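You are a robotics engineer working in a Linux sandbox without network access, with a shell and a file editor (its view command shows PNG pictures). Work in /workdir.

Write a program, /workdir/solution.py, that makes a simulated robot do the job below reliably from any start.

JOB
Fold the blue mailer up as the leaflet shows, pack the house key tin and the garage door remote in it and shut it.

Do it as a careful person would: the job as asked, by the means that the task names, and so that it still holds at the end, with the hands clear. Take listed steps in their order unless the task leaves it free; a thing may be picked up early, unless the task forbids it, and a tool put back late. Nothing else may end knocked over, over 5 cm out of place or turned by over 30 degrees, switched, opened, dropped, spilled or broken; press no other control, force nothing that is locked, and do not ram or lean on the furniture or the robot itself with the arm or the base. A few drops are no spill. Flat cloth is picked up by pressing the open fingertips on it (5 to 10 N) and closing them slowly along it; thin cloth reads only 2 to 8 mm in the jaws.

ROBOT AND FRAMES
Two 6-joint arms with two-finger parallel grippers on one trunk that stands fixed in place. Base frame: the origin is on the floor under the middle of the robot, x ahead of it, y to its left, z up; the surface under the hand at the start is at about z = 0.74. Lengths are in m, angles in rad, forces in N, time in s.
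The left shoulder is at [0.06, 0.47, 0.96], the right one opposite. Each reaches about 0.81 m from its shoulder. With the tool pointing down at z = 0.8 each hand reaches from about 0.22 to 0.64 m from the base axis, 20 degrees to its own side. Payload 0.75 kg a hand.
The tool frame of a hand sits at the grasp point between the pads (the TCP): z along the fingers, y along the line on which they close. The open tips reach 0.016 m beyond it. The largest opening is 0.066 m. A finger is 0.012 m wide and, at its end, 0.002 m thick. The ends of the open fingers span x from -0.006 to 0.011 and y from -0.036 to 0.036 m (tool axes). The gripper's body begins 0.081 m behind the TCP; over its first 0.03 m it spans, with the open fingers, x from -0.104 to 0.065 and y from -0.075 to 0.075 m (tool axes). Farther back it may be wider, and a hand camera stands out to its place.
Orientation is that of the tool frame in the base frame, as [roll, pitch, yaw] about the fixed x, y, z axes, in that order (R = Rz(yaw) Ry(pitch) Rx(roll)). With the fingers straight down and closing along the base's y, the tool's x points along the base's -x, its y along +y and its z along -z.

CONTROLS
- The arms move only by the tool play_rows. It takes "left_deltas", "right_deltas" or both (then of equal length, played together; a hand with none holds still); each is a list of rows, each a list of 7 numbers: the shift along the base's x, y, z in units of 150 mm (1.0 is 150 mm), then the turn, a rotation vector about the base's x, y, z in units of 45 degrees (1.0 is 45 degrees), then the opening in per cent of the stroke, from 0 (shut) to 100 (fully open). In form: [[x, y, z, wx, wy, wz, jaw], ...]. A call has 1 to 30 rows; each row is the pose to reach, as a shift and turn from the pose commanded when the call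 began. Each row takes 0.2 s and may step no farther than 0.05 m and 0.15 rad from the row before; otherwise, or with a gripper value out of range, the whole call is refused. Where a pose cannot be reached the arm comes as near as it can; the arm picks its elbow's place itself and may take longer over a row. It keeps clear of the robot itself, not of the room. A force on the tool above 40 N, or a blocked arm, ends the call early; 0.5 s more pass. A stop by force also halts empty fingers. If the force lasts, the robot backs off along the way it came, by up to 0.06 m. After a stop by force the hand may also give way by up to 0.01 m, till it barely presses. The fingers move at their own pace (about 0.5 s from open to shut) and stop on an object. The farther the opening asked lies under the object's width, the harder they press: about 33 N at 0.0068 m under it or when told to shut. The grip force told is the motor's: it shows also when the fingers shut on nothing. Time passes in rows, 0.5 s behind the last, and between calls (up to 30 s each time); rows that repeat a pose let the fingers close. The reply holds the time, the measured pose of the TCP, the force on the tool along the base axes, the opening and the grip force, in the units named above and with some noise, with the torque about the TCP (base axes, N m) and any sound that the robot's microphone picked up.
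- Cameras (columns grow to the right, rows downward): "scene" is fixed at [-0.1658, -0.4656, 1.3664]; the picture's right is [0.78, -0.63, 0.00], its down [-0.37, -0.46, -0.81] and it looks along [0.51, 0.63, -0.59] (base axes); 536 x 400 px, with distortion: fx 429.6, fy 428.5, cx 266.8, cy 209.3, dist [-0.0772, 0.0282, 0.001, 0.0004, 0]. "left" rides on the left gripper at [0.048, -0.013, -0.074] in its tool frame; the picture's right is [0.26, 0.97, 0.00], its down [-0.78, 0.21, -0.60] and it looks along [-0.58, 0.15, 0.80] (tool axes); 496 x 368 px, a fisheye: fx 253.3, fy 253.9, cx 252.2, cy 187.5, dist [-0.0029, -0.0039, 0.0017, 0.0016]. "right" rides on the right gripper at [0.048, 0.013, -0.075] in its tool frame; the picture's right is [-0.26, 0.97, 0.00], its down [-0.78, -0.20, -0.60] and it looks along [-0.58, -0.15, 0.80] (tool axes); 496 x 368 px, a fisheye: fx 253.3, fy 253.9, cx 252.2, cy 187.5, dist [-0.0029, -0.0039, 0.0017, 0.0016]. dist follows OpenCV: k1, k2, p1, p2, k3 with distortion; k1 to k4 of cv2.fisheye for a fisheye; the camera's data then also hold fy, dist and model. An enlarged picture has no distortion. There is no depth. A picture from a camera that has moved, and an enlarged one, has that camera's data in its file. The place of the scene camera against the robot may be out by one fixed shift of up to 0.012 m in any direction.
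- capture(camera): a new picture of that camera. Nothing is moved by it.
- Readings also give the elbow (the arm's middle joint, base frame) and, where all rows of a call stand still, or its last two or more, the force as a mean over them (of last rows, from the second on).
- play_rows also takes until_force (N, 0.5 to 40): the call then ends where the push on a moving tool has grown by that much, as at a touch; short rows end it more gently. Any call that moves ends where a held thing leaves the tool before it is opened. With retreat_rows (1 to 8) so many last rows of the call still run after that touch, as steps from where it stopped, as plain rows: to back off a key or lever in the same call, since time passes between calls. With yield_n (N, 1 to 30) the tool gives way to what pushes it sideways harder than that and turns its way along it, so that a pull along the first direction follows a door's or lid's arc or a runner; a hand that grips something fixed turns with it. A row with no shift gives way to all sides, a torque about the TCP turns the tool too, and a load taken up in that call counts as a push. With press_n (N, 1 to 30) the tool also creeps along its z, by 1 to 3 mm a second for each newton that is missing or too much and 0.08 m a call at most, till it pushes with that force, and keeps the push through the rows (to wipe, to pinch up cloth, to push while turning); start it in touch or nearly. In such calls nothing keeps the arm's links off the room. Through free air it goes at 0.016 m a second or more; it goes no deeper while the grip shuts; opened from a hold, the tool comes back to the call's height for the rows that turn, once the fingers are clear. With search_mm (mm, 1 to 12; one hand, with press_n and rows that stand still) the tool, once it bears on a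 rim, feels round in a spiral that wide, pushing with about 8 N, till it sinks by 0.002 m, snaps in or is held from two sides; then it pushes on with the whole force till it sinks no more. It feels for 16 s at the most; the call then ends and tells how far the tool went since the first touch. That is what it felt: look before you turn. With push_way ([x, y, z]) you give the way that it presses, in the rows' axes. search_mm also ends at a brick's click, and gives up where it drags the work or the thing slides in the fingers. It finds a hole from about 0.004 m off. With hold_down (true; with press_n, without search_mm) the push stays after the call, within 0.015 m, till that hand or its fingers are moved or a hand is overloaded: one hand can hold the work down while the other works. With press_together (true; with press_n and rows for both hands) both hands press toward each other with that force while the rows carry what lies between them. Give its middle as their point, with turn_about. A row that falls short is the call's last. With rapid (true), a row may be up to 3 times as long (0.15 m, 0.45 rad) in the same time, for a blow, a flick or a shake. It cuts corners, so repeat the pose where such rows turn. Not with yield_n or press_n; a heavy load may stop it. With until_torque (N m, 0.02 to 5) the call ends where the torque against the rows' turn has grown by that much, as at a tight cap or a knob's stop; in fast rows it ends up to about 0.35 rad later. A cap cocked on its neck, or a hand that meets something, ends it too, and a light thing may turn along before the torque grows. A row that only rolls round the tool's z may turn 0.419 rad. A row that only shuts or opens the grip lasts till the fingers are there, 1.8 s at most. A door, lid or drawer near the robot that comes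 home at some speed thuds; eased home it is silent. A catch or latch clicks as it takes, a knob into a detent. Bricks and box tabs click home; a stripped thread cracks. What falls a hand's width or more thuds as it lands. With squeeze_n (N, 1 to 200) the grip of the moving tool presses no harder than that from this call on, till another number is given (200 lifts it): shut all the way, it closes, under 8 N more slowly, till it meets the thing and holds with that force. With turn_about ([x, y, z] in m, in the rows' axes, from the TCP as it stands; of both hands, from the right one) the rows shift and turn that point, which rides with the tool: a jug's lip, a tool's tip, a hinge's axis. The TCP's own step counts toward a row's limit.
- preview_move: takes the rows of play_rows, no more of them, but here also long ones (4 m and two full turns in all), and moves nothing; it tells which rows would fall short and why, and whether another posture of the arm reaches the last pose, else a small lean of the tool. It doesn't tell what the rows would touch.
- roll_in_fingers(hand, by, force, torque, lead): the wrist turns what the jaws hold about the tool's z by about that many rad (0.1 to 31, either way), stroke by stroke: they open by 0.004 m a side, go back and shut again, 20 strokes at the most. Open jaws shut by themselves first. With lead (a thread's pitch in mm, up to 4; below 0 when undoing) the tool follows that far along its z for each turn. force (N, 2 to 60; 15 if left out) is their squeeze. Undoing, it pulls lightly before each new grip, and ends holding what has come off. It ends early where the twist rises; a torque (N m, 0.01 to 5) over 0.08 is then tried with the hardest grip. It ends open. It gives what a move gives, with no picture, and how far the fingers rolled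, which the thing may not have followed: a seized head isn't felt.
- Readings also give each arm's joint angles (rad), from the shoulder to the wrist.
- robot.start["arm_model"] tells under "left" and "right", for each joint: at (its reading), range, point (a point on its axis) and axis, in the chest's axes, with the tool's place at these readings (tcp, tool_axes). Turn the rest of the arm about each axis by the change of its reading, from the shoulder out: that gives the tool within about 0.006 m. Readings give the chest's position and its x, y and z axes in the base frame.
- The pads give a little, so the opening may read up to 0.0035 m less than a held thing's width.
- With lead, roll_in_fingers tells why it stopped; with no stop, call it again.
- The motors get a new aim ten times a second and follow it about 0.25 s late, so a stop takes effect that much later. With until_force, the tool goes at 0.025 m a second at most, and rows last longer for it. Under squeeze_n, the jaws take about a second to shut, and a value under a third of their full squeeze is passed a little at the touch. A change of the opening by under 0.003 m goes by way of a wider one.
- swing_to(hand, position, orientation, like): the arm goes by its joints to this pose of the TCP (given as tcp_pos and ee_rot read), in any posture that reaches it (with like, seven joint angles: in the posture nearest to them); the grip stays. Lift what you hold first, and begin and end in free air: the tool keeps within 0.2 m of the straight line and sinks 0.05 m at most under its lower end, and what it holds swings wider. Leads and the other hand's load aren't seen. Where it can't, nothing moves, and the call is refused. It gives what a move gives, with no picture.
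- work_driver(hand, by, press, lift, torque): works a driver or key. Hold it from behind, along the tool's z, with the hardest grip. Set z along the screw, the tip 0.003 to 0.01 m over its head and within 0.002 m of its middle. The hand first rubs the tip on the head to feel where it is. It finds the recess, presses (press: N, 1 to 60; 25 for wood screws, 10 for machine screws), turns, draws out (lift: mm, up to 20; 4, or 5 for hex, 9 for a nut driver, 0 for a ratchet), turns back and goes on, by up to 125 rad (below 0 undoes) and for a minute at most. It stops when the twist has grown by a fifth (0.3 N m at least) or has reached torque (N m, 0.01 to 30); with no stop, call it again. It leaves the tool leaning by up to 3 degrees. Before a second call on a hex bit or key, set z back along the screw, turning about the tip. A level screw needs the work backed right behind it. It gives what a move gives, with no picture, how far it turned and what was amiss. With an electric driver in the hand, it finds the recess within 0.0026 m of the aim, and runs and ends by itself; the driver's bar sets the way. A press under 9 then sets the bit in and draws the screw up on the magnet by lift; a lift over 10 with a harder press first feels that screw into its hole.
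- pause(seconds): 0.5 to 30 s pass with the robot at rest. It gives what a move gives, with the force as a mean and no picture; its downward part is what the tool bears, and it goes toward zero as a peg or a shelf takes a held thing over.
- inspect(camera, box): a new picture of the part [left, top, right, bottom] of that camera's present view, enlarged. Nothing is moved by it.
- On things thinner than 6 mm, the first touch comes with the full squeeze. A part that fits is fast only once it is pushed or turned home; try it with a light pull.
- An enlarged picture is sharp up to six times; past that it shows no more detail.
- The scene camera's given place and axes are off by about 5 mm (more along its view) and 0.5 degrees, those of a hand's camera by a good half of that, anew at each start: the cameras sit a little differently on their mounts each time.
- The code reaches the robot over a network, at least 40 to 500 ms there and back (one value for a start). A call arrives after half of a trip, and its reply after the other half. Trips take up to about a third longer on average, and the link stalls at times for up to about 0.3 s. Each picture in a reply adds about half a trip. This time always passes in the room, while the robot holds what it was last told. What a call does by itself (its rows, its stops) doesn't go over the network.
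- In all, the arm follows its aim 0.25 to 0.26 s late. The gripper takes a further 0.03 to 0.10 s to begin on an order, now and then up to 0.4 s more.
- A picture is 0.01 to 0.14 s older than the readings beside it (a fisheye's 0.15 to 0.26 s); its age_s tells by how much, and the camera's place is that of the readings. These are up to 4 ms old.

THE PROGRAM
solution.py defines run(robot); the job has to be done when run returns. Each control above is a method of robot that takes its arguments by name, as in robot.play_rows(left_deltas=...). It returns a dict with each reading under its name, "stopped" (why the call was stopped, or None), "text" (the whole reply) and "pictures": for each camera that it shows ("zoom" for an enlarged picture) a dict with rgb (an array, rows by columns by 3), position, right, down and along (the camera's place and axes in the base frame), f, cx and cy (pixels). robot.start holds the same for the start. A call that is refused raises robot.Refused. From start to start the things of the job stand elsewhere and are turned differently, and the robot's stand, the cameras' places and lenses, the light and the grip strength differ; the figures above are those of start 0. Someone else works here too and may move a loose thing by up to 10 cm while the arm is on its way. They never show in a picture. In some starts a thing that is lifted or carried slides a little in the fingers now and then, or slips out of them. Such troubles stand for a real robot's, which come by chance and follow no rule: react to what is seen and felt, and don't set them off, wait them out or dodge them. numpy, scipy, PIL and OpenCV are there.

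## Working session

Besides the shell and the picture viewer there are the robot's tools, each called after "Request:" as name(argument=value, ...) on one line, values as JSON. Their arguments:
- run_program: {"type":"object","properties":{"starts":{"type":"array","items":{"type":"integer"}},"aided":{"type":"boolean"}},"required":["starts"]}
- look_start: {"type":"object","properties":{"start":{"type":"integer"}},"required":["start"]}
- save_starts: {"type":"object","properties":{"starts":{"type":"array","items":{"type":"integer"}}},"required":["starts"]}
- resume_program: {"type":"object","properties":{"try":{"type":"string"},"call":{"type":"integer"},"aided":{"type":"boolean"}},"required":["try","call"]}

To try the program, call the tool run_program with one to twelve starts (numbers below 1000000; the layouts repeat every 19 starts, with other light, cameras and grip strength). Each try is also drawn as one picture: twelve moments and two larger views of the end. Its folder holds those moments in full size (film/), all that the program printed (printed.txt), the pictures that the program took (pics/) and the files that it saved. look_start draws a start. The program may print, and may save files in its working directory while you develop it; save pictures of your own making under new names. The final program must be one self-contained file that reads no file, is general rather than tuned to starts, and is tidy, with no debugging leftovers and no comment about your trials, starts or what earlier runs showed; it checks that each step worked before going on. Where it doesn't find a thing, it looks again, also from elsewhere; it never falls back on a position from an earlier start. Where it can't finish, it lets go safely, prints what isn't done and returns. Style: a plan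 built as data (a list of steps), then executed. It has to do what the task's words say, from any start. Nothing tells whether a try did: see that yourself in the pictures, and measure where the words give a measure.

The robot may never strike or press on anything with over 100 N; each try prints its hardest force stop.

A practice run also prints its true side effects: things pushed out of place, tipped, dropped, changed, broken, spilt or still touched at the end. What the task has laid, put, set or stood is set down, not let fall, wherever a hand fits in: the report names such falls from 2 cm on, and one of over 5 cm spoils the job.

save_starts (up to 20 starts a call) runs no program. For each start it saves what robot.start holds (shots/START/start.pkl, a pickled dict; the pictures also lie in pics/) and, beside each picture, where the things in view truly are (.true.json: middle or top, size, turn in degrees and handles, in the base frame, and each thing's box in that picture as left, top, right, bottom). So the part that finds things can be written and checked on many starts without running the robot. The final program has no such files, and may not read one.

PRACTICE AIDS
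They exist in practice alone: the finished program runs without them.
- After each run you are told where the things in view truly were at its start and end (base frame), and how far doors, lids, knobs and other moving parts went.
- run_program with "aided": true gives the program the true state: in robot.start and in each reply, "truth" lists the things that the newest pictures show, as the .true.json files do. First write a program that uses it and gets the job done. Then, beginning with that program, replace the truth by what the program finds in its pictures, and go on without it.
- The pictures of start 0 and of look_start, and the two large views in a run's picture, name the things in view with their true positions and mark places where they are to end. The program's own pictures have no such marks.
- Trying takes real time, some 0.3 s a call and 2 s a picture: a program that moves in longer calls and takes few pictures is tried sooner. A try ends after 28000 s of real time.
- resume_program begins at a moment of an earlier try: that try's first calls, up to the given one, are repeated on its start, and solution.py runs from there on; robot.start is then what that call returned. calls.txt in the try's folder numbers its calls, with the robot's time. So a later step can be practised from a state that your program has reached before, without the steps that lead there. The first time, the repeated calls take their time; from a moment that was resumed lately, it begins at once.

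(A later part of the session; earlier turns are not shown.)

```bash
cd /workdir; sed -n 340,680p src/d_job.py; cat dev/over.py
```

```text
                       {other: level, hand: self.side_stroke(hand, 46, 50, 66, 0, 26, 3)}], step=6, turn=3)
        return [(60, 65, 58, 0, 25, 2), (75, 80, 48, 0, 24, 2), (88, 97, 36, 12, 23, 2), (90, 125, 28, 30, 23, 1),
                (91, 155, 20, 42, 23, 1), (92, 180, 12, 46, 24, 1), (92, 210, 7, 42, 22, 1), (91, 235, 5, 36, 18, 1)]

    def straddle_side(self, hand):
        """Brings the open fingers down round a side that has sprung back."""
        outer = self.state[hand + " outer"]
        p, R, jaw = self.side_stroke(hand, outer, 154, 45, 58, 23, 14)
        self.swing({hand: [(p + UP * 50, R, jaw)]})
        self.move(hand, (p,), free=True)
        return [(outer, 156, 45, 56, 23, 1), ((outer + 91) / 2, 168, 42, 52, 23, 1), (91, 180, 38, 52, 23, 1),
                (91, 210, 24, 43, 22, 1), (91, 235, 12, 34, 18, 1)]

    def fold_side(self, hand):
        """Stands the outer wall up, rolls the inner wall over the ears and strokes its tab down into the slot."""
        s, axes = SIDE[hand], lambda lean: tool(180, (-90 * SIDE[hand], lean))
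        self.hold(OTHER[hand], SIDE_PLACE[hand])
        self.clicked = False
        if self.state[hand + " outer"] < 78:
            rows = self.lift_side(hand) if self.state[hand + " outer"] < 35 else self.straddle_side(hand)
            self.move(hand, *[self.side_stroke(hand, *row) for row in rows + [(90, 250, 5, 27, 13, 1)]], step=6, turn=4)
            self.seat(hand)
        else:
            self.swing({hand: [(vec(8, 68 * s, 110), axes(55), 0)]})
        self.move(hand, (vec(8, 68 * s, 82), axes(55), 0), free=True)
        self.move(hand, (vec(8, 66 * s, 66),), step=8)
        self.press([hand], 12, rows=9)
        self.move(hand, (vec(17, 100 * s, 110),), free=True)
        self.look_round(target=(0, 40 * s, 30), folds=self.side_angles(hand, 90, 90, 90, 90, 3),
                        instead=None if self.clicked else self.side_angles(hand, 51, 38, 70, 88, 10))
        require(self.clicked, "the %s tab has not clicked home" % hand)

    def side_angles(self, hand, outer, top, inner, ears, spread):
        angles = {"outer": outer, "inner": inner, "front ear": ears, "back ear": ears}
        return {hand + " top": (top, 3), **{hand + " " + part: (angle, spread) for part, angle in angles.items()}}

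    def seat(self, hand):
        """Clamps the doubled side and rocks it, so that the inner finger works the tab down into its slot."""
        s, axes = SIDE[hand], lambda lean: tool(180, (-90 * SIDE[hand], lean))
        z = self.planned(hand)[2]
        for _ in range(3):
            self.move(hand, (vec(17, 78 * s, z), axes(5), 0), wait=3)
            self.move(hand, (vec(17, 80 * s, z - 2), axes(-12)), turn=2, wait=1)
            if self.clicked:
                break
            self.move(hand, (None, None, 14), wait=2)
            self.move(hand, (vec(17, 78 * s, z), axes(5)), turn=3)
        self.move(hand, (None, None, 28), wait=2)
        self.move(hand, (vec(17, 79 * s, 80), axes(6)), free=True)


class Job(Walls):
    """Packs the tray and shuts it."""

    def pick(self, name):
        """Lifts the thing by the middle of its long sides."""
        hand, width = FETCHER[name], SIZES[name][1]
        middle, az = self.search(name)
        for _ in range(4):
            home = self.arms[hand].points[0] - middle
            face = min(az, az + 180, key=lambda a: abs(wrap(a - np.degrees(np.arctan2(home[1], home[0])))))
            self.swing({hand: [(middle + UP * 60, tool(face), WIDE)]}, WORLD, wait=4)
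            before, (middle, az) = middle, self.see_thing(hand, name, middle, 120) or self.search(name)
            if np.linalg.norm(middle - before) < 15:
                break
        face += wrap(2 * (az - face)) / 2
        spot, R = self.frame.local(middle * (1, 1, 0)), self.frame.R.T @ tool(face)
        self.move(hand, (spot + UP * 30, R), free=True)
        self.move(hand, (spot + UP * 5,), step=10)
        self.jaws(hand, 0, wait=4)
        require(-5 < self.arms[hand].gap - width < 3, "the %s is not between the fingers" % name)
        self.load = name, middle[:2], face
        self.rise([hand], 135)

    def in_hand(self, name):
        """The middle of the held thing's underside, in the tool's axes from the fingertips."""
        hand = FETCHER[name]
        self.pause(0.5)
        require(self.arms[hand].gap > SIZES[name][1] - 5, "the %s has slipped out" % name)
        view, (tip, R) = self.picture(hand), self.arms[hand].tip()
        score, p, axes = max((fit_thing(view, name, tip + R @ vec(x, 0, -9), R @ spin((1, 0, 0), 180) @ rz(yaw),
                                        (6, 2, 4), (2, 8, 2)) for yaw in (0, 180) for x in (-16, -8, 0, 8, 16)),
                             key=lambda match: match[0])
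        return (p - axes[:, 2] * THICK - tip) @ R * (1, 0, 1) if score > 0.7 else vec(0, 0, 5)

    def clear_away(self, name, spot):
        """Moves a thing to `spot` if the blank lies near it or will come near it."""
        middle, _ = self.search(name)
        places = [self.frame, FLAT_PLACE, BACK_PLACE, *SIDE_PLACE.values()]
        rims = [place.world(self.frame.carried((p, np.eye(3)), FLAT_PLACE, k)[0] if k else p)
                for place in places for k in ((0, 0.3, 0.6) if place is self.frame else (0,)) for p in RIM[::6]]
        if np.linalg.norm((np.array(rims) - middle)[:, :2], axis=1).min() > 65:
            return
        self.pick(name)
        self.put_down(name, spot, 180 - 10 * SIDE[FETCHER[name]])

    def put_down(self, name, spot, face):
        hand, self.load = FETCHER[name], None
        self.swing({hand: [(vec(*spot, 130), tool(face), 0)]}, WORLD)
        p = self.frame.local(vec(*spot, self.in_hand(name)[2]))
        self.move(hand, (p + UP * 25,), free=True)
        self.move(hand, (p,), step=8)
        self.jaws(hand, WIDE)
        self.rise([hand], 150)

    def settle(self):
        """Has the mailer stand free at the place for packing and shutting."""
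        self.let_go()
        self.look_round()
        if not self.frame.near(LID_PLACE, 22, 8):
            self.hold("right", LID_PLACE)
            self.let_go()
            self.look_round()

    def pack(self, name, v):
        """Sets the thing down against the back wall, at v; the hand leans so that its outer finger clears the side."""
        hand, (length, width) = FETCHER[name], SIZES[name]
        self.settle()
        self.aside(OTHER[hand])
        self.pick(name)
        R = tool(0, (90 * np.sign(v), 15))
        self.swing({hand: [(vec(0, v * 0.6, 120), R, 0)]})
        offset, state, frame = R @ self.in_hand(name), dict(self.state), self.frame
        self.look(cameras=[OTHER[hand]])
        require(self.frame.near(frame, 12, 7), "the mailer has moved")
        self.believe(state)
        at = lambda u, v, z: (vec(u, v, z) - offset,)
        low, back = CARD + 1 + width / 2 * np.sin(np.radians(15)), 45 - length / 2
        self.move(hand, at(0, v * 0.6, 66), free=True)
        self.move(hand, at(0, v * 0.6, 66), free=True)
        self.move(hand, at(0, v * 0.7, 40), at(0, v, low + 5), at(back + 1, v, low), step=8)
        self.load = None
        self.jaws(hand, width + 6, wait=3)
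        self.move(hand, at(back, v * 0.9, 36), at(back, v * 0.5, 110), step=12, free=True)
        self.look_round()
        found = self.see_thing(hand, name, self.frame.world((0, v, CARD + THICK)), 40) \
            or self.see_thing(OTHER[hand], name, self.frame.world((0, v, CARD + THICK)), 40)
        require(found, "the %s does not lie in the mailer" % name)

    def slope(self):
        return self.state["back"] + self.state["lid"]

    def lid_angles(self, spread):
        return {name: (self.state[name], spread) for name in ("back", "lid")}

    def raise_lid(self):
        """The left hand takes the lid by its left wing and stands it up."""
        self.settle()
        self.look_round(target=(80, 0, 60), folds=self.lid_angles(8))
        first = self.state["left wing"]
        wing = lambda back, slope, angle: folded("left wing", edge_grip(157, 100, -90, -1),
                                                 {"back": back, "lid": slope - back, "left wing": angle})
        back, slope = self.state["back"], self.slope()
        p, R = wing(back, slope, first)[0], wing(back, slope, 28)[1]
        self.swing({"left": [(*backed((p, R), 60), 50)]})
        self.move("left", backed((p, R), 40), free=True)
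        self.move("left", (p,), step=10)
        self.move("left", (*wing(back, slope, 20), 0), step=4)
        self.pinch("left", "left wing")
        self.move("left", *[wing(back, angle, 20) for angle in np.linspace(slope, 82, 6)[1:]], step=8, turn=4)
        self.look(["right"], target=(46, -30, 90), cameras=["right"],
                  folds={"back": (back, 3), "lid": (82 - back, 8), "left wing": (20, 4)})

    def wing_sweep(self, hand, angle, gap=None):
        """One finger is behind the lid, the other sweeps the wing round."""
        s, height = SIDE[hand], 32 * np.sin(np.radians(angle))
        gap = gap or height + 8
        p = vec(163, s * (72 + 32 * np.cos(np.radians(angle))), CARD / 2 + height - gap / 2)
        return *folded("lid", (p, edge_grip(0, 0, -(90 + WING_SKEW[hand]) * s, -s)[1]), self.state), gap

    def lid_grip(self, hand, slope, down=0):
        """The tip pose that holds the lid by its folded wing and bears toward the hinge."""
        s, back = SIDE[hand], self.state["back"]
        R = spin((1, 0, 0), -down * s) @ edge_grip(0, 0, -(90 + WING_SKEW[hand]) * s, -s)[1]
        return *folded("lid", (vec(160, 46 * s, WING_GAP / 2 + down), R), {"back": back, "lid": slope - back}), WING_GAP

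    def turn_wing(self, hand):
        """Pinches the wing's end and turns it far enough for a finger to get behind it."""
        s, name = SIDE[hand], hand + " wing"
        end = lambda angle: folded(name, edge_grip(162, 102 * s, -153 * s, -s), {**self.state, name: angle})
        first = self.state[name]
        self.swing({hand: [(*backed(end(first), 60), 30)]})
        self.move(hand, backed(end(first), 35), free=True)
        self.move(hand, end(first), step=10)
        self.pinch(hand, name)
        self.move(hand, *map(end, np.linspace(first, 120, 9)[1:]), step=8, turn=6)
        self.move(hand, *map(end, (100, 80, 60)), step=12, turn=8)
        self.jaws(hand, 30)
        self.move(hand, backed(end(60), 45), free=True)
        self.state[name] = 60

    def clamp_wing(self, hand):
        """Folds the wing so far that it will spring back to just over a right angle; this also holds the lid."""
        s, name = SIDE[hand], hand + " wing"
        p, R, _ = self.wing_sweep(hand, self.state[name] - 15, 44)
        if hand == "left" and not self.arms[hand].flipped:
            self.swing({hand: [(*FLIP_POSE, 44)]})
            self.flip(hand, FLIP_POSE[0], R)
        self.swing({hand: [(p + vec(0, 30 * s, 0) - R[:, 2] * 30, R, 44)]})
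        self.move(hand, (p + vec(0, 15 * s, 0),), free=True)
        self.move(hand, *[self.wing_sweep(hand, angle, 44 if angle < 100 else None)
                          for angle in np.linspace(self.state[name] - 15, 150, 8)], step=6)
        p, R, _ = self.lid_grip(hand, self.slope())
        self.move(hand, (p + on_panel("lid", 166, 0, self.state) - on_panel("lid", 160, 0, self.state), R, WING_GAP),
                  step=4, wait=3)
        self.move(hand, (p,), step=4)
        self.state[name] = 160

    def fold_wings(self):
        self.raise_lid()
        self.turn_wing("right")
        self.clamp_wing("right")
        self.jaws("left", 30)
        self.move("left", backed(self.pose("left"), 45), free=True)
        self.state["left wing"] = 10
        self.turn_wing("left")
        self.clamp_wing("left")
        self.lid_held = True
        way = [self.wing_sweep("right", angle) for angle in (150, 130, 110, 90, 70)]
        self.move("right", *way, (way[-1][0] + vec(0, -25, 25),), step=10, free=True)
        self.look(["right"], target=(46, -30, 90), cameras=["right"], folds={**self.lid_angles(5), "right wing": (96, 15)})
        require(self.state["right wing"] > 78, "the right wing has not stayed in")

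    def tuck(self):
        """The left hand brings the lid over; the right folds the flap under and steers it in behind the front wall."""
        if not self.lid_held:
            self.look(["right"], target=(0, 0, 60), cameras=["right"],
                      folds={"lid": (130 - self.state["back"], 20), "flap": (50, 15), "left wing": (96, 3)})
            self.clamp_wing("left")
            self.lid_held = True
        back = self.state["back"]

        def on_flap(slope, flap, radius, off=0):
            p = on_panel("flap", 194.4 + radius, 32, {"back": back, "lid": slope - back, "flap": flap}, -off - 5)
            return p, tool(180, (0, np.interp(flap, (0, 110), (0, 22))), (90, 12))

        for _ in range(3):
            self.move("left", *[self.lid_grip("left", slope) for slope in np.linspace(self.slope(), 132, 6)[1:]],
                      step=8, turn=4)
            self.look(cameras=["right"], folds={"lid": (132 - back, 4)})
            p, R = on_flap(132, self.state["flap"], 38, 14)
            self.swing({"right": [(p + UP * 30, R, 0)]})
            self.move("right", (p,), free=True)
            self.move("right", *[on_flap(132, flap, 37) for flap in np.linspace(self.state["flap"], 70, 6)], step=6)
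            lead = self.steer("right", "left", [on_flap(132, flap, 37) for flap in (85, 100, 115, 126)], step=6)
            self.together([{"left": self.lid_grip("left", slope, down), "right": (p + lead, R)}
                           for slope, flap, radius, down in
                           ((132, 126, 37, 0), (140, 124, 36, 1), (147, 120, 33, 2), (155, 113, 27, 4))
                           for p, R in [on_flap(slope, flap, radius)]], step=4, turn=2)
            p = on_flap(155, 95, 24)[0]
            self.move("right", (p,), (p + vec(-15, -10, 65),), step=10, free=True)
            self.look(["right"], target=(-20, 0, 60), folds={"lid": (155 - back, 4), "flap": (104, 3)},
                      instead={"lid": (152 - back, 4), "flap": (58, 8)})
            if self.state["flap"] > 85 and front_edge_shows(self.seen["right"], self.frame):
                return
            self.state["flap"] = 55
        raise Trouble("the flap has not gone in")

    def shut(self):
        """The right hand takes the lid over from the left and presses it home."""
        back, slope = self.state["back"], self.slope()
        on_lid = lambda slope, off=0: (on_panel("lid", 178, -8, {"back": back, "lid": slope - back}, -off),
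                                       tool(180, (90, 12)))
        self.swing({"right": [(*on_lid(slope, 40), 0)]})
        self.move("right", on_lid(slope, 20), free=True)
        self.move("right", on_lid(slope, -1), step=8)
        if self.lid_held:
            self.lid_held = False
            p, R = self.pose("left")
            up = on_lid(slope, 1)[0] - on_lid(slope)[0]
            self.move("left", (p + up * 3, R, WING_GAP + 6), wait=2)
            self.move("left", (p + up * 3 - R[:, 2] * 60,), (p + up * 25 - R[:, 2] * 90,), step=8, free=True)
        self.move("right", *map(on_lid, np.linspace(slope, 179, 5)[1:]), step=4)
        self.press(["right"], 9, rows=9, hold_down=True)
        self.pause(12)
        self.rise(["right"], 70)
        self.look(["right"], cameras=["right"], folds={"lid": (178 - back, 8), "flap": (92, 3), "left wing": (96, 3)})
        require(self.slope() > 174, "the lid does not stay shut")

    def withdraw(self):
        """Puts back what is carried, opens both hands and takes them clear."""
        self.lid_held = False
        with suppress(Trouble, self.robot.Refused):
            if self.load:
                self.rise([FETCHER[self.load[0]]], max(0, 130 - self.at(FETCHER[self.load[0]])[2]))
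                self.put_down(*self.load)
        with suppress(Trouble, self.robot.Refused):
            self.let_go()
        for hand, arm in self.arms.items():
            with suppress(Trouble, self.robot.Refused):
                if self.at(hand)[2] < 150:
                    self.jaws(hand, min(WIDE, arm.gap + 20))
                    self.move(hand, backed(self.pose(hand), 60), free=True)
                    self.rise([hand], 50)


# ---------------------------------------------------------------- the plan

PLAN = [
    ("find the blank", Job.survey),
    ("clear the tin out of the way", Job.clear_away, TIN, (420, 420)),
    ("clear the remote out of the way", Job.clear_away, REMOTE, (380, -305)),
    ("fold the front wall up", Job.fold_front),
    ("fold the back wall up", Job.fold_back),
    ("fold the left back ear in", Job.fold_ear, "left", "back"),
    ("fold the left front ear in", Job.fold_ear, "left", "front"),
    ("fold the right back ear in", Job.fold_ear, "right", "back"),
    ("fold the right front ear in", Job.fold_ear, "right", "front"),
    ("fold the right side", Job.fold_side, "right"),
    ("fold the left side", Job.fold_side, "left"),
    ("pack the tin", Job.pack, TIN, -31),
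    ("pack the remote", Job.pack, REMOTE, 33),
    ("fold the wings in", Job.fold_wings),
    ("tuck the flap in", Job.tuck),
    ("shut the lid", Job.shut),
]


def run(robot):
    job = Job(robot)
    for index, (title, step, *arguments) in enumerate(PLAN):
        for _ in range(TRIES):
            try:
                step(job, *arguments)
                break
            except (Trouble, robot.Refused) as trouble:
                print("Could not %s: %s" % (title, trouble))
                job.withdraw()
        else:
            print("Not done:", "; ".join(entry[0] for entry in PLAN[index:]))
            return


# ---------------------------------------------------------------- development overlay
import pickle,json,sys,glob,copy,traceback
np.set_printoptions(precision=0,suppress=True,linewidth=200)
def tname(n): return n[12:].replace(' wall top',' top').replace(' wall','').replace('lid wing','wing').replace('tuck ','')
def short(n): return ''.join(w[0] for w in n.split()).upper() if ' ' in n else n
def caller():
    f=sys._getframe(2)
    while f.f_code.co_name in ('look','look_round','play','go','move','swing','together','jaws','press','take','pause','rise','touch_down','steer'): f=f.f_back
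    return f.f_code.co_name
class Spy:
    def __init__(s,r): s.r=r; s.n=0; s.start=r.start; s.Refused=r.Refused; s.truth={}; s.t=0
    def __getattr__(s,k):
        def call(**a):
            s.n+=1; s.last=k; r=getattr(s.r,k)(**a); s.t=r.get('t',s.t)
            for t in r.get('truth') or []: s.truth[t['name']]=t
            for w in ('click','thud','crack'):
                if w in r.get('text',''): LOG('   sound #%d %s'%(s.n,w))
            if r.get('stopped'): LOG('   stop #%d %s'%(s.n,r['stopped'][:110]))
            return r
        return call
class Stop(Exception): pass
def LOG(*a): print(*a,file=open('dev.txt','a'))
class Dev(Job):
    gauge=np.zeros(3); k=0; dry=False
    def take(s,r):
        Job.take(s,r)
        if not s.dry: open('log.txt','a').write(json.dumps(dict(n=s.robot.n,by=caller(),**{h:dict(at=list(s.at(h).round(1)),lag=list(s.lag(h).round(1)),F=list((s.frame.R.T@a.force).round()),gap=round(a.gap,1),q=list(np.degrees(a.q).round(1))) for h,a in s.arms.items()}),default=float)+'\n')
        if not s.dry and caller() in EACH and s.robot.last=='play_rows': s.zoom(caller(),110)
        return r
    def true(s):
        T={tname(n):t['now'] for n,t in s.robot.truth.items() if 'now' in t and 'mailer' in n}; t=s.robot.truth.get('blue mailer')
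        if t: T.update(x=t['centre'][0]*1000+s.gauge[0],y=t['centre'][1]*1000+s.gauge[1],yaw=wrap(t['yaw']+90)+s.gauge[2],tilt=t['tilt'])
        return T
    def picture(s,hand):
        v=Job.picture(s,hand); s.views=getattr(s,'views',[])[-3:]+[v]; return v
    def keep(s,tag,views,**more):
        s.k+=1; pickle.dump(dict(views=[(v.arm.name,v.q,v.lens) for v in views],cal={h:(a.bias,a.mount) for h,a in s.arms.items()},truth=s.true(),things=dict(s.robot.truth),**more),open('v%03d_%s.pkl'%(s.k,tag),'wb'))
    def look(s,movers=(),target=(0,0,30),folds=None,cameras=HANDS,tilted=False,instead=None):
        s.who=caller(); s.robot.truth={}
        if s.dry:
            s.seen=dict(left=0,right=0)
            s.state.update({n:a for n,(a,_) in (folds or {}).items()},z=12*tilted,roll=0,pitch=0)
            if movers: s.swing({h:[s.outlook(h,target)] for h in movers},WORLD)
            return
        Job.look(s,movers,target,folds,cameras,tilted,instead)
    def survey(s):
        if s.dry: s.aside(*HANDS); return s.believe(dict(zip(('x','y','yaw'),s.robot.r.place)))
        Job.survey(s); T=s.true()
        if 'x' in T: s.gauge=np.array([s.state[k]-T[k] for k in ('x','y','yaw')])
        LOG('gauge',s.gauge,*[np.degrees(a.bias) for a in s.arms.values()])
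    def see_thing(s,hand,name,middle,reach):
        if s.dry: return (vec(443,358,16),157) if name==TIN else (vec(381,-262,16),-5)
        s.robot.truth={}; r=Job.see_thing(s,hand,name,middle,reach); t=s.robot.truth.get(name); s.keep('thing',s.views[-1:],name=name,middle=middle,reach=reach)
        LOG('#%d v%d'%(s.robot.n,s.k),name[:5],r and (s.frame.local(r[0])[:2] if reach<50 else r[0][:2]),r and t and ('err',r[0][:2]-np.array(t['centre'][:2])*1000-s.gauge[:2],round(wrap(np.degrees(0)+r[1]-t['yaw'])),'tilt',t['tilt'])); return r
    def in_hand(s,name):
        if s.dry: return vec(0,0,5)
        s.robot.truth={}; r=Job.in_hand(s,name); t=s.robot.truth.get(name); s.keep('held',s.views[-1:],name=name); tip,R=s.arms[FETCHER[name]].tip()
        LOG('#%d v%d held'%(s.robot.n,s.k),r,t and ('true',(np.array(t['centre'])*1000-TABLE+s.gauge*(1,1,0)-tip)@R+(0,0,8),t['tilt'])); return r
    def zoom(s,tag,rad=150):
        if s.dry or not ZOOM: return
        c=s.robot.start['pictures']['scene']; P=(s.frame.world((20,0,50))+TABLE)/1000-c['position']; d=P@np.array([c['right'],c['down'],c['along']]).T
        uv=d[:2]/d[2]*c['f']+(c['cx'],c['cy']); k=c['f']*rad/1000/np.linalg.norm(P); s.robot.truth={}
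        r=s.robot.inspect(camera='scene',box=[int(x) for x in (max(0,uv[0]-k*1.33),max(0,uv[1]-k),min(536,uv[0]+k*1.33),min(400,uv[1]+k))])
        cv2.imwrite('z%03d_%s.png'%(s.robot.n,tag),r['pictures']['zoom']['rgb'][...,::-1]); T=s.true()
        new={k:v for k,v in T.items() if k in PANELS and abs(v-getattr(s,'told',{}).get(k,0))>2.5}; s.told={**getattr(s,'told',{}),**new}
        if new or not tag in EACH: LOG('#%d TRUE %s'%(s.robot.n,tag),' '.join('%s=%.0f'%(short(k),v) for k,v in sorted(new.items())))
_fit=fit_mailer
def fit_mailer(views,expected,spreads):
    st=_fit(views,expected,spreads); s=JOB; T=s.true(); s.keep(s.who,views,expected=dict(expected),spreads=spreads,state=st)
    big=lambda k:k in T and abs(st[k]-T[k])>(3 if k in ('x','y') else 1.5 if k=='yaw' else 5)
    LOG('#%d v%d %s m%.2f'%(s.robot.n,s.k,s.who,misfit(views,st)),' '.join('%s%.0f'%(short(k)+'=' if k not in ('x','y','yaw') else '',st[k])+('(%.0f)'%T[k] if big(k) else '') for k in spreads if spreads[k]>=5 or big(k) and abs(st[k]-T[k])>8))
    return st
_ear,_edge=ear_angle,front_edge_shows
def ear_angle(view,state,name):
    if JOB.dry: return state[name]
    a=_ear(view,state,name); LOG('   ear',a,'true %.0f'%JOB.true().get(name,0)); return a
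def front_edge_shows(view,frame):
    if JOB.dry: return True
    a=_edge(view,frame); LOG('   edge shows',a); return a
import os
VAR=int((re.findall(r'start(\d+)',os.getcwd()) or [0])[-1])
ENDS=(4,5,7,8,9,10,13,14,15); ONCE=(); EACH=(); ZOOM=True; RESUME=None; STOP=99
_run=run
def wrapped(i,step):
    def f(job,*a):
        if not job.dry:
            job.pause(0.5); job.at_step=i
            pickle.dump((job.robot.n,job.robot.start,{k:v for k,v in job.__dict__.items() if k not in ('robot','arms','views','frame','seen')},{h:x.__dict__ for h,x in job.arms.items()}),open('s%02d.pkl'%i,'wb'))
            LOG('== %d %s #%d t%.0f'%(i,step.__name__,job.robot.n,job.robot.t))
        else: print('==',i,step.__name__)
        try: getattr(job,step.__name__)(*a)
        except Exception as e:
            LOG('!!',repr(e)[:160],[(x.name,x.lineno) for x in traceback.extract_tb(e.__traceback__)][1:4]); job.zoom('fail%d'%i)
            if i in ONCE and not job.dry: job.withdraw(); raise Stop()
            raise
        if i in ENDS: job.zoom('end%d'%i)
    return f
def run(robot):
    global JOB,Job_,PLAN
    spy=Spy(robot); first=0; dry=type(robot).__name__=='Mock'
    if RESUME and not dry:
        first=RESUME[1]; spy.n,spy.start,d,arms=pickle.load(open(glob.glob('/workdir/runs/%s/s%02d.pkl'%RESUME)[0],'rb'))
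    JOB=Dev(spy); JOB.dry=dry
    if dry: robot.dry=JOB; JOB.dry_setup=robot.setup(JOB,globals())
    elif RESUME:
        JOB.__dict__.update(d); JOB.believe({})
        for h,a in JOB.arms.items(): a.__dict__.update(arms[h])
    PLAN=[(t,wrapped(i,f),*a) for i,(t,f,*a) in enumerate(PLAN)][first:STOP]
    _run.__globals__['make_job']=lambda r:JOB
    src=_run.__code__.replace(co_names=tuple('make_job' if n=='Job' else n for n in _run.__code__.co_names))
    try: type(_run)(src,globals())(spy)
    except Stop: pass
    if not dry: print('t',spy.t)
```

```bash
cd /workdir; sed -n '/def slope/,/def withdraw/p' src_068/d_job.py; ls runs | tail -22
```

```text
067_start2
067_start4
067_start7
067_start9
068_start1
068_start11
068_start14
068_start16
068_start2
068_start5
068_start7
068_start9
069_start0
069_start10
069_start12
069_start13
069_start15
069_start17
069_start18
069_start3
069_start6
069_start8
```

```bash
cd /workdir; for s in 11 14; do echo "--- 068 $s"; sed -n '/== 13/,$p' runs/068_start$s/dev.txt | cut -c1-150; done; ls start0/pics; cat dev/things.py dev/tc.py dev/lg.py
```

```text
--- 068 11
== 13 fold_wings #351 t672
#355 v46 settle m0.01 376 7 -9
#359 v47 raise_lid m0.03 375 7 -10 back=85 lid=-59
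#368 v48 raise_lid m0.01 375 10 -12 lid=-4
#400 v49 fold_wings m0.01 381 7 -10 back=88 RW=97(104) lid=-7
#401 TRUE end13 back=89 LW=172 lid=-10 RW=104
== 14 tuck #402 t769
#404 TRUE tuck lid=45
#406 v50 tuck m0.01 376 6(3) -9
#412 TRUE tuck back=91 flap=113
#414 TRUE tuck lid=66
#416 TRUE tuck flap=106
#421 v51 tuck m0.02 372 7 -6
#421 v52 tuck m0.02 372 7 -6 flap=120(105)
#431 TRUE tuck LW=103
#433 TRUE tuck flap=97 lid=82
#442 v53 tuck m0.01 369 9 -6 lid=89(81)
#443 TRUE end14 
--- 068 14
== 13 fold_wings #351 t748
#355 v46 settle m0.03 371 7 -9
#359 v47 raise_lid m0.04 371 7 -9 back=83 lid=-58
#368 v48 raise_lid m0.02 375 5 -8 lid=-0
#400 v49 fold_wings m0.02 381 3 -7 back=84 RW=101 lid=-3
#401 TRUE end13 LW=172 lid=-6 RW=104
== 14 tuck #402 t854
#404 TRUE tuck back=88 lid=44
#406 v50 tuck m0.02 381(384) 2(-2) -6
#412 TRUE tuck back=90 flap=116
#414 TRUE tuck flap=109 lid=65
#416 TRUE tuck flap=106
#421 v51 tuck m0.05 381(385) 1 -1
#421 v52 tuck m0.04 383 1 -1 flap=122(106)
#429 TRUE tuck LW=169
#431 TRUE tuck LW=103
#433 TRUE tuck flap=98 lid=80
#438 TRUE tuck flap=95 lid=84 RW=115
#442 v53 tuck m0.08 378(382) 0 -2 lid=94(84) RW=101(115)
#443 TRUE end14 
000_left.json
000_left.png
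000_right.json
000_right.png
000_scene.json
000_scene.png
"""things.py RUN : true places of the things in the mailer's frame at each saved view"""
import sys,glob,pickle,numpy as np
for r in sorted(glob.glob('/workdir/runs/'+sys.argv[1])):
    last=None; out=[]
    for f in sorted(glob.glob(r+'/v*.pkl')):
        T=pickle.load(open(f,'rb'))['things']; m=T.get('blue mailer')
        if not m: continue
        a=np.radians(m['yaw']+90); R=np.array([[np.cos(a),-np.sin(a)],[np.sin(a),np.cos(a)]]); s=[]
        for n in ('house key tin','garage door remote'):
            if n in T:
                p=(np.array(T[n]['centre'][:2])-m['centre'][:2])@R*1000
                if abs(p).max()<90 and T[n]['centre'][2]<0.8: s.append('%s(%.0f,%.0f,z%.0f,y%.0f,t%.0f)'%(n[0],*p,T[n]['centre'][2]*1000-740,(T[n]['yaw']-m['yaw']-90+90)%180-90,T[n]['tilt']))
        if s and s!=last: out.append(f.split('/')[-1][2:4]+f.split('_')[-1][:4]+':'+' '.join(s)); last=s
    print(r.split('/')[-1],*out)
"""tc.py RUN key.. : true angles at each saved view"""
import sys,glob,pickle
for r in sorted(glob.glob('/workdir/runs/'+sys.argv[1])):
    out=[]
    for f in sorted(glob.glob(r+'/v*.pkl')):
        T=pickle.load(open(f,'rb'))['truth']
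        if any(abs(T.get(k,0))>5 for k in sys.argv[2:]): out.append(f.split('/')[-1][2:4]+f.split('_')[-1][:4]+':'+'/'.join('%.1f'%T.get(k,0) for k in sys.argv[2:]))
    print(r.split('/')[-1],*out)
"""lg.py RUN a b [hand]: the per-call log"""
import sys,json,glob
run,a,b=sys.argv[1],int(sys.argv[2]),int(sys.argv[3]); hs=sys.argv[4:] or ['left','right']
f=lambda x:' '.join('%.0f'%v for v in x)
for l in open(glob.glob('/workdir/runs/%s/log.txt'%run)[0]):
    d=json.loads(l)
    if a<=d['n']<=b: print(d['n'],d['by'],*['| %s %s lag %s F %s g%.1f'%(h[0],f(d[h]['at']),f(d[h]['lag']),f(d[h]['F']),d[h]['gap']) for h in hs])
```

```bash
cd /workdir; cat runs/069_start17/calls.txt | tail -5; ls runs/068_start11 | head -80 | tr '\n' ' '; echo; cat runs/068_start11/printed.txt | tail; diff src_068/d_job.py src/d_job.py | head -150; ls -la src_068
```

```text
440 778.0 s play_rows
441 778.1 s inspect
442 779.3 s pause
443 779.4 s capture
444 779.8 s inspect
calls.txt dev.txt film film.png log.txt pics printed.txt s00.pkl s01.pkl s02.pkl s03.pkl s04.pkl s05.pkl s06.pkl s07.pkl s08.pkl s09.pkl s10.pkl s11.pkl s12.pkl s13.pkl s14.pkl solution.py v001_thing.pkl v002_thing.pkl v003_thing.pkl v004_thing.pkl v005_held.pkl v006_drag.pkl v007_drag.pkl v008_front_gaps.pkl v009_fold_front.pkl v010_fold_front.pkl v011_hold.pkl v012_hold.pkl v013_hold.pkl v014_fold_back.pkl v015_hold.pkl v016_fold_ear.pkl v017_fold_ear.pkl v018_fold_ear.pkl v019_fold_ear.pkl v020_hold.pkl v021_hold.pkl v022_hold.pkl v023_fold_ear.pkl v024_fold_ear.pkl v025_fold_ear.pkl v026_fold_ear.pkl v027_fold_side.pkl v028_hold.pkl v029_hold.pkl v030_hold.pkl v031_fold_side.pkl v032_settle.pkl v033_thing.pkl v034_thing.pkl v035_pack.pkl v036_held.pkl v037_pack.pkl v038_thing.pkl v039_settle.pkl v040_thing.pkl v041_thing.pkl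 v042_pack.pkl v043_held.pkl v044_pack.pkl v045_thing.pkl v046_settle.pkl v047_raise_lid.pkl v048_raise_lid.pkl v049_fold_wings.pkl v050_tuck.pkl v051_tuck.pkl v052_tuck.pkl v053_tuck.pkl z144_end4.png z164_end5.png z206_end7.png z226_seat.png 
t 844.0
12a13,15
> FLIP_POSE = vec(0, 200, 190), tool(180, (-90, 50))   # where the left wrist can turn over
> WING_SKEW = {"left": 8, "right": 40}   # how far from square to the lid's side edge each hand comes
> WING_GAP = 11.5
28c31,34
<         self.holder = None
---
>         self.seen = {}
>         self.holder = None   # the hand that pinches the front wall
>         self.load = None     # the thing in a hand, with the place and the way that it lay
>         self.lid_held = False
35c41,42
<         return View(self.arms[hand], self.robot.capture(camera=hand)["pictures"][hand])
---
>         self.seen[hand] = View(self.arms[hand], self.robot.capture(camera=hand)["pictures"][hand])
>         return self.seen[hand]
205,206c212,214
<         ears = lambda angle: {side + " front ear": (angle, 12) for side in HANDS}
<         self.look_round(target=(-30, 0, 20), folds={"front": (79, 4), **ears(-20)}, instead={"front": (5, 15), **ears(0)})
---
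>         ears = lambda *angle: {side + " front ear": angle for side in HANDS}
>         self.look_round(target=(-30, 0, 20), folds={"front": (79, 4), **ears(-28, 4)},
>                         instead={"front": (5, 15), **ears(0, 12)})
287,289c295
<         w, least = (1, 80) if back else (-1, 55)
<         if self.state[name] > least:
<             return
---
>         w, first, least = (1, -30, 86) if back else (-1, -45, 58)
294c300,301
<             p = on_panel(name, 59 * w, (105 if back else 113) * s, {**self.state, name: angle}, -off)
---
>             v = 113 - back * np.interp(angle, (100, 150), (0, 7))
>             p = on_panel(name, 59 * w, v * s, {**self.state, name: angle}, -off)
296c303
<             R, behind = tool((az + 180) * s, (az * s, 50 + high)), behind or np.interp(angle, (95, 115), (11, 4))
---
>             R, behind = tool((az + 180) * s, (az * s, 50 + high)), behind or np.interp(angle, (105, 125), (12, 5))
300d306
<         first = self.state[name]
306c312
<         self.move(hand, *map(sweep, np.linspace(first + 10, 140 if back else 152, 10)), step=8)
---
>         self.move(hand, *map(sweep, np.linspace(first + 10, 60 if back else 152, 10)), step=8)
308c314,316
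<             self.move(hand, (vec(42, 60 * s, 25), None, 0), step=4, wait=14)
---
>             self.steer(hand, self.holder, map(sweep, (75, 90, 105, 120, 135, 150)), step=6)
>             self.jaws(hand, 0, wait=16)
>         clamped = not back or 1.2 < self.arms[hand].gap < 8
311,313c319,321
<         self.look_round(target=(0, 50 * s, 25), folds={name: (least + 20, 4), wall: (self.state[wall], 6)},
<                         instead={name: (30, 30), wall: (self.state[wall], 6)})
<         require(self.state[name] > least, "the %s has not stayed in" % name)
---
>         self.look_round(target=(0, 50 * s, 25), folds={name: (least + 14, 4), wall: (self.state[wall], 6)})
>         self.state[name] = ear_angle(self.seen[hand], self.state, name)
>         require(clamped and self.state[name] > least, "the %s has not stayed in" % name)
403c411,412
<         self.move(hand, (spot + UP * 140,), free=True)
---
>         self.load = name, middle[:2], face
>         self.rise([hand], 135)
424d432
<         hand = FETCHER[name]
426c434,438
<         self.swing({hand: [(vec(*spot, 100), tool(180 - 10 * SIDE[hand]), 0)]}, WORLD)
---
>         self.put_down(name, spot, 180 - 10 * SIDE[FETCHER[name]])
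> 
>     def put_down(self, name, spot, face):
>         hand, self.load = FETCHER[name], None
>         self.swing({hand: [(vec(*spot, 130), tool(face), 0)]}, WORLD)
431c443
<         self.rise([hand], 100)
---
>         self.rise([hand], 150)
446,447d457
<         self.pick(name)
<         self.look([OTHER[hand]], cameras=[OTHER[hand]])
448a459
>         self.pick(name)
451c462,465
<         offset = R @ self.in_hand(name)
---
>         offset, state, frame = R @ self.in_hand(name), dict(self.state), self.frame
>         self.look(cameras=[OTHER[hand]])
>         require(self.frame.near(frame, 12, 7), "the mailer has moved")
>         self.believe(state)
457c471,472
<         self.jaws(hand, width + 7, wait=3)
---
>         self.load = None
>         self.jaws(hand, width + 6, wait=3)
463a479,481
>     def slope(self):
>         return self.state["back"] + self.state["lid"]
> 
474c492
<         back, slope = self.state["back"], self.state["back"] + self.state["lid"]
---
>         back, slope = self.state["back"], self.slope()
485c503
<     def wing_sweep(self, hand, skew, angle, gap=None):
---
>     def wing_sweep(self, hand, angle, gap=None):
488c506
<         gap = gap or height + 10
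---
>         gap = gap or height + 8
490c508,514
<         return *folded("lid", (p, edge_grip(0, 0, -(90 + skew) * s, -s)[1]), self.state), gap
---
>         return *folded("lid", (p, edge_grip(0, 0, -(90 + WING_SKEW[hand]) * s, -s)[1]), self.state), gap
> 
>     def lid_grip(self, hand, slope, down=0):
>         """The tip pose that holds the lid by its folded wing and bears toward the hinge."""
>         s, back = SIDE[hand], self.state["back"]
>         R = spin((1, 0, 0), -down * s) @ edge_grip(0, 0, -(90 + WING_SKEW[hand]) * s, -s)[1]
>         return *folded("lid", (vec(160, 46 * s, WING_GAP / 2 + down), R), {"back": back, "lid": slope - back}), WING_GAP
492,493c516,517
<     def fold_wing(self, hand, skew):
<         """Turns the wing in by its end, then clamps it flat on the lid; that hand then holds the lid."""
---
>     def turn_wing(self, hand):
>         """Pinches the wing's end and turns it far enough for a finger to get behind it."""
506,510c530,538
<         p, R, _ = self.wing_sweep(hand, skew, 45, 42)
<         if skew < 20:
<             self.swing({hand: [(vec(0, 200 * s, 190), tool(180, (-90 * s, 50)), 42)]})
<             self.flip(hand, vec(0, 200 * s, 190), R)
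<         self.swing({hand: [(p + vec(0, 30 * s, 0) - R[:, 2] * 30, R, 42)]})
---
> 
>     def clamp_wing(self, hand):
>         """Folds the wing so far that it will spring back to just over a right angle; this also holds the lid."""
>         s, name = SIDE[hand], hand + " wing"
>         p, R, _ = self.wing_sweep(hand, self.state[name] - 15, 44)
>         if hand == "left" and not self.arms[hand].flipped:
>             self.swing({hand: [(*FLIP_POSE, 44)]})
>             self.flip(hand, FLIP_POSE[0], R)
>         self.swing({hand: [(p + vec(0, 30 * s, 0) - R[:, 2] * 30, R, 44)]})
512,516c540,546
<         self.move(hand, *[self.wing_sweep(hand, skew, angle, 42 if angle < 100 else None)
<                           for angle in (45, 60, 75, 90, 105, 120, 135, 150)], step=6)
<         self.move(hand, (on_panel("lid", 166, 48 * s, self.state, CARD), R, 0), step=4, wait=3)
<         self.state[name] = 172
<         require(3.5 < self.arms[hand].gap < 9, "the %s is not clamped on the lid" % name)
---
>         self.move(hand, *[self.wing_sweep(hand, angle, 44 if angle < 100 else None)
total 80
drwxr-xr-x  2 agent agent  4096 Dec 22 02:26 .
drwxr-xr-x 11 agent agent  4096 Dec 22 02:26 ..
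-rw-r--r--  1 agent agent  6847 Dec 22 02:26 a_geom.py
-rw-r--r--  1 agent agent 11025 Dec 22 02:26 b_arm.py
-rw-r--r--  1 agent agent 13257 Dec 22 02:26 c_look.py
-rw-r--r--  1 agent agent 33980 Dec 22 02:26 d_job.py
```

```bash
cd /workdir; sed -n '/def slope/,/def withdraw/p' runs/068_start11/solution.py | sed -n '/def wing_sweep/,$p'
```

```text
(no output)
```

```bash
cd /workdir; sed -n '/def wing_sweep/,/def withdraw/p' src_068/d_job.py | grep -n "" | sed -n 1,5p; sed -n '485,600p' src_068/d_job.py; cat runs/068_start11/calls.txt | tail -3
```

```text
1:    def wing_sweep(self, hand, skew, angle, gap=None):
2:        """One finger is behind the lid, the other sweeps the wing round."""
3:        s, height = SIDE[hand], 32 * np.sin(np.radians(angle))
4:        gap = gap or height + 10
5:        p = vec(163, s * (72 + 32 * np.cos(np.radians(angle))), CARD / 2 + height - gap / 2)
    def wing_sweep(self, hand, skew, angle, gap=None):
        """One finger is behind the lid, the other sweeps the wing round."""
        s, height = SIDE[hand], 32 * np.sin(np.radians(angle))
        gap = gap or height + 10
        p = vec(163, s * (72 + 32 * np.cos(np.radians(angle))), CARD / 2 + height - gap / 2)
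        return *folded("lid", (p, edge_grip(0, 0, -(90 + skew) * s, -s)[1]), self.state), gap

    def fold_wing(self, hand, skew):
        """Turns the wing in by its end, then clamps it flat on the lid; that hand then holds the lid."""
        s, name = SIDE[hand], hand + " wing"
        end = lambda angle: folded(name, edge_grip(162, 102 * s, -153 * s, -s), {**self.state, name: angle})
        first = self.state[name]
        self.swing({hand: [(*backed(end(first), 60), 30)]})
        self.move(hand, backed(end(first), 35), free=True)
        self.move(hand, end(first), step=10)
        self.pinch(hand, name)
        self.move(hand, *map(end, np.linspace(first, 120, 9)[1:]), step=8, turn=6)
        self.move(hand, *map(end, (100, 80, 60)), step=12, turn=8)
        self.jaws(hand, 30)
        self.move(hand, backed(end(60), 45), free=True)
        self.state[name] = 60
        p, R, _ = self.wing_sweep(hand, skew, 45, 42)
        if skew < 20:
            self.swing({hand: [(vec(0, 200 * s, 190), tool(180, (-90 * s, 50)), 42)]})
            self.flip(hand, vec(0, 200 * s, 190), R)
        self.swing({hand: [(p + vec(0, 30 * s, 0) - R[:, 2] * 30, R, 42)]})
        self.move(hand, (p + vec(0, 15 * s, 0),), free=True)
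        self.move(hand, *[self.wing_sweep(hand, skew, angle, 42 if angle < 100 else None)
                          for angle in (45, 60, 75, 90, 105, 120, 135, 150)], step=6)
        self.move(hand, (on_panel("lid", 166, 48 * s, self.state, CARD), R, 0), step=4, wait=3)
        self.state[name] = 172
        require(3.5 < self.arms[hand].gap < 9, "the %s is not clamped on the lid" % name)

    def fold_wings(self):
        self.raise_lid()
        self.fold_wing("right", 40)
        self.jaws("left", 30)
        self.move("left", backed(self.pose("left"), 45), free=True)
        self.state["left wing"] = 10
        self.fold_wing("left", 8)
        way = [self.wing_sweep("right", 40, angle) for angle in (150, 130, 110, 90, 75)]
        self.move("right", *way, (way[-1][0] + vec(0, -25, 25),), step=10, free=True)
        self.look(["right"], target=(46, -30, 90), cameras=["right"], folds={**self.lid_angles(5), "right wing": (100, 15)})
        require(self.state["right wing"] > 85, "the right wing has not stayed in")

    def tuck(self):
        """The left hand brings the lid over; the right folds the flap under and steers it in behind the front wall."""
        back = self.state["back"]
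        creases = lambda slope, flap=0: {"back": back, "lid": slope - back, "flap": flap}
        clamp = lambda slope, down=0: folded(
            "lid", (vec(166, 48, CARD + down), spin((1, 0, 0), -down) @ edge_grip(0, 0, -98, -1)[1]), creases(slope))
        on_lid = lambda slope, off=0: (on_panel("lid", 178, -8, creases(slope), -off), tool(180, (90, 12)))

        def on_flap(slope, flap, radius, off=0):
            p = on_panel("flap", 194.4 + radius, 0, creases(slope, flap), -off - 5)
            return p, tool(180, (0, np.interp(flap, (0, 110), (0, 22))), (90, 12))

        for _ in range(3):
            self.move("left", *map(clamp, np.linspace(back + self.state["lid"], 138, 6)[1:]), step=8, turn=4)
            self.look(cameras=["right"], folds={"lid": (138 - back, 4)})
            p, R = on_flap(138, self.state["flap"], 38, 12)
            self.swing({"right": [(p + UP * 30, R, 0)]})
            self.move("right", (p,), free=True)
            self.move("right", *[on_flap(138, flap, 37) for flap in np.linspace(self.state["flap"], 124, 9)], step=6)
            lead = np.clip(on_flap(138, 124, 37)[0] - self.at("right"), -6, 6)
            self.together([{"left": clamp(slope, down), "right": (p + lead, R)} for slope, flap, radius, down in (
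                (138, 124, 37, 0), (144, 122, 36, 2), (150, 119, 34, 4), (158, 114, 30, 5))
                for p, R in [on_flap(slope, flap, radius)]], step=4, turn=2)
            p = on_flap(158, 95, 30)[0]
            self.move("right", (p,), (p + vec(-15, 0, 65),), step=10, free=True)
            self.look(["right"], target=(-20, 0, 60), folds={"lid": (156 - back, 4), "flap": (102, 3)},
                      instead={"lid": (150 - back, 4), "flap": (58, 8)})
            if self.state["flap"] > 85:
                break
        require(self.state["flap"] > 85, "the flap has not gone in")
        slope = back + self.state["lid"]
        self.swing({"right": [(*on_lid(slope, 40), 0)]})
        self.move("right", on_lid(slope, 20), free=True)
        self.move("right", on_lid(slope, -1), step=8)
        p, R = self.pose("left")
        up = on_lid(slope, 1)[0] - on_lid(slope)[0]
        self.move("left", (p + up * 3, R, 16), wait=2)
        self.move("left", (p + up * 3 - R[:, 2] * 60,), (p + up * 20 - R[:, 2] * 70,), step=8, free=True)
        self.move("right", *map(on_lid, np.linspace(slope, 178, 5)[1:]), step=4)
        self.believe({**creases(180, 90), "left wing": 103})
        self.press(["right"], 8, rows=9, hold_down=True)
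        self.pause(20)
        self.rise(["right"], 70)
        self.look(["right"], cameras=["right"], folds={"lid": (180 - back, 10)})
        require(self.state["back"] + self.state["lid"] > 173, "the lid does not stay shut")

    def withdraw(self):
        """Opens both hands and takes them clear."""
        self.let_go()
        for hand, arm in self.arms.items():
            if self.at(hand)[2] < 150:
                self.jaws(hand, min(WIDE, arm.gap + 20))
                self.move(hand, backed(self.pose(hand), 50), free=True)
                self.rise([hand], 50)


# ---------------------------------------------------------------- the plan

PLAN = [
    ("find the blank", Job.survey),
    ("clear the tin out of the way", Job.clear_away, TIN, (420, 420)),
    ("clear the remote out of the way", Job.clear_away, REMOTE, (380, -305)),
    ("fold the front wall up", Job.fold_front),
    ("fold the back wall up", Job.fold_back),
    ("fold the left back ear in", Job.fold_ear, "left", "back"),
    ("fold the left front ear in", Job.fold_ear, "left", "front"),
    ("fold the right back ear in", Job.fold_ear, "right", "back"),
    ("fold the right front ear in", Job.fold_ear, "right", "front"),
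    ("fold the right side", Job.fold_side, "right"),
    ("fold the left side", Job.fold_side, "left"),
    ("pack the tin", Job.pack, TIN, -31),
441 844.0 s pause
442 844.2 s capture
443 844.9 s inspect
```

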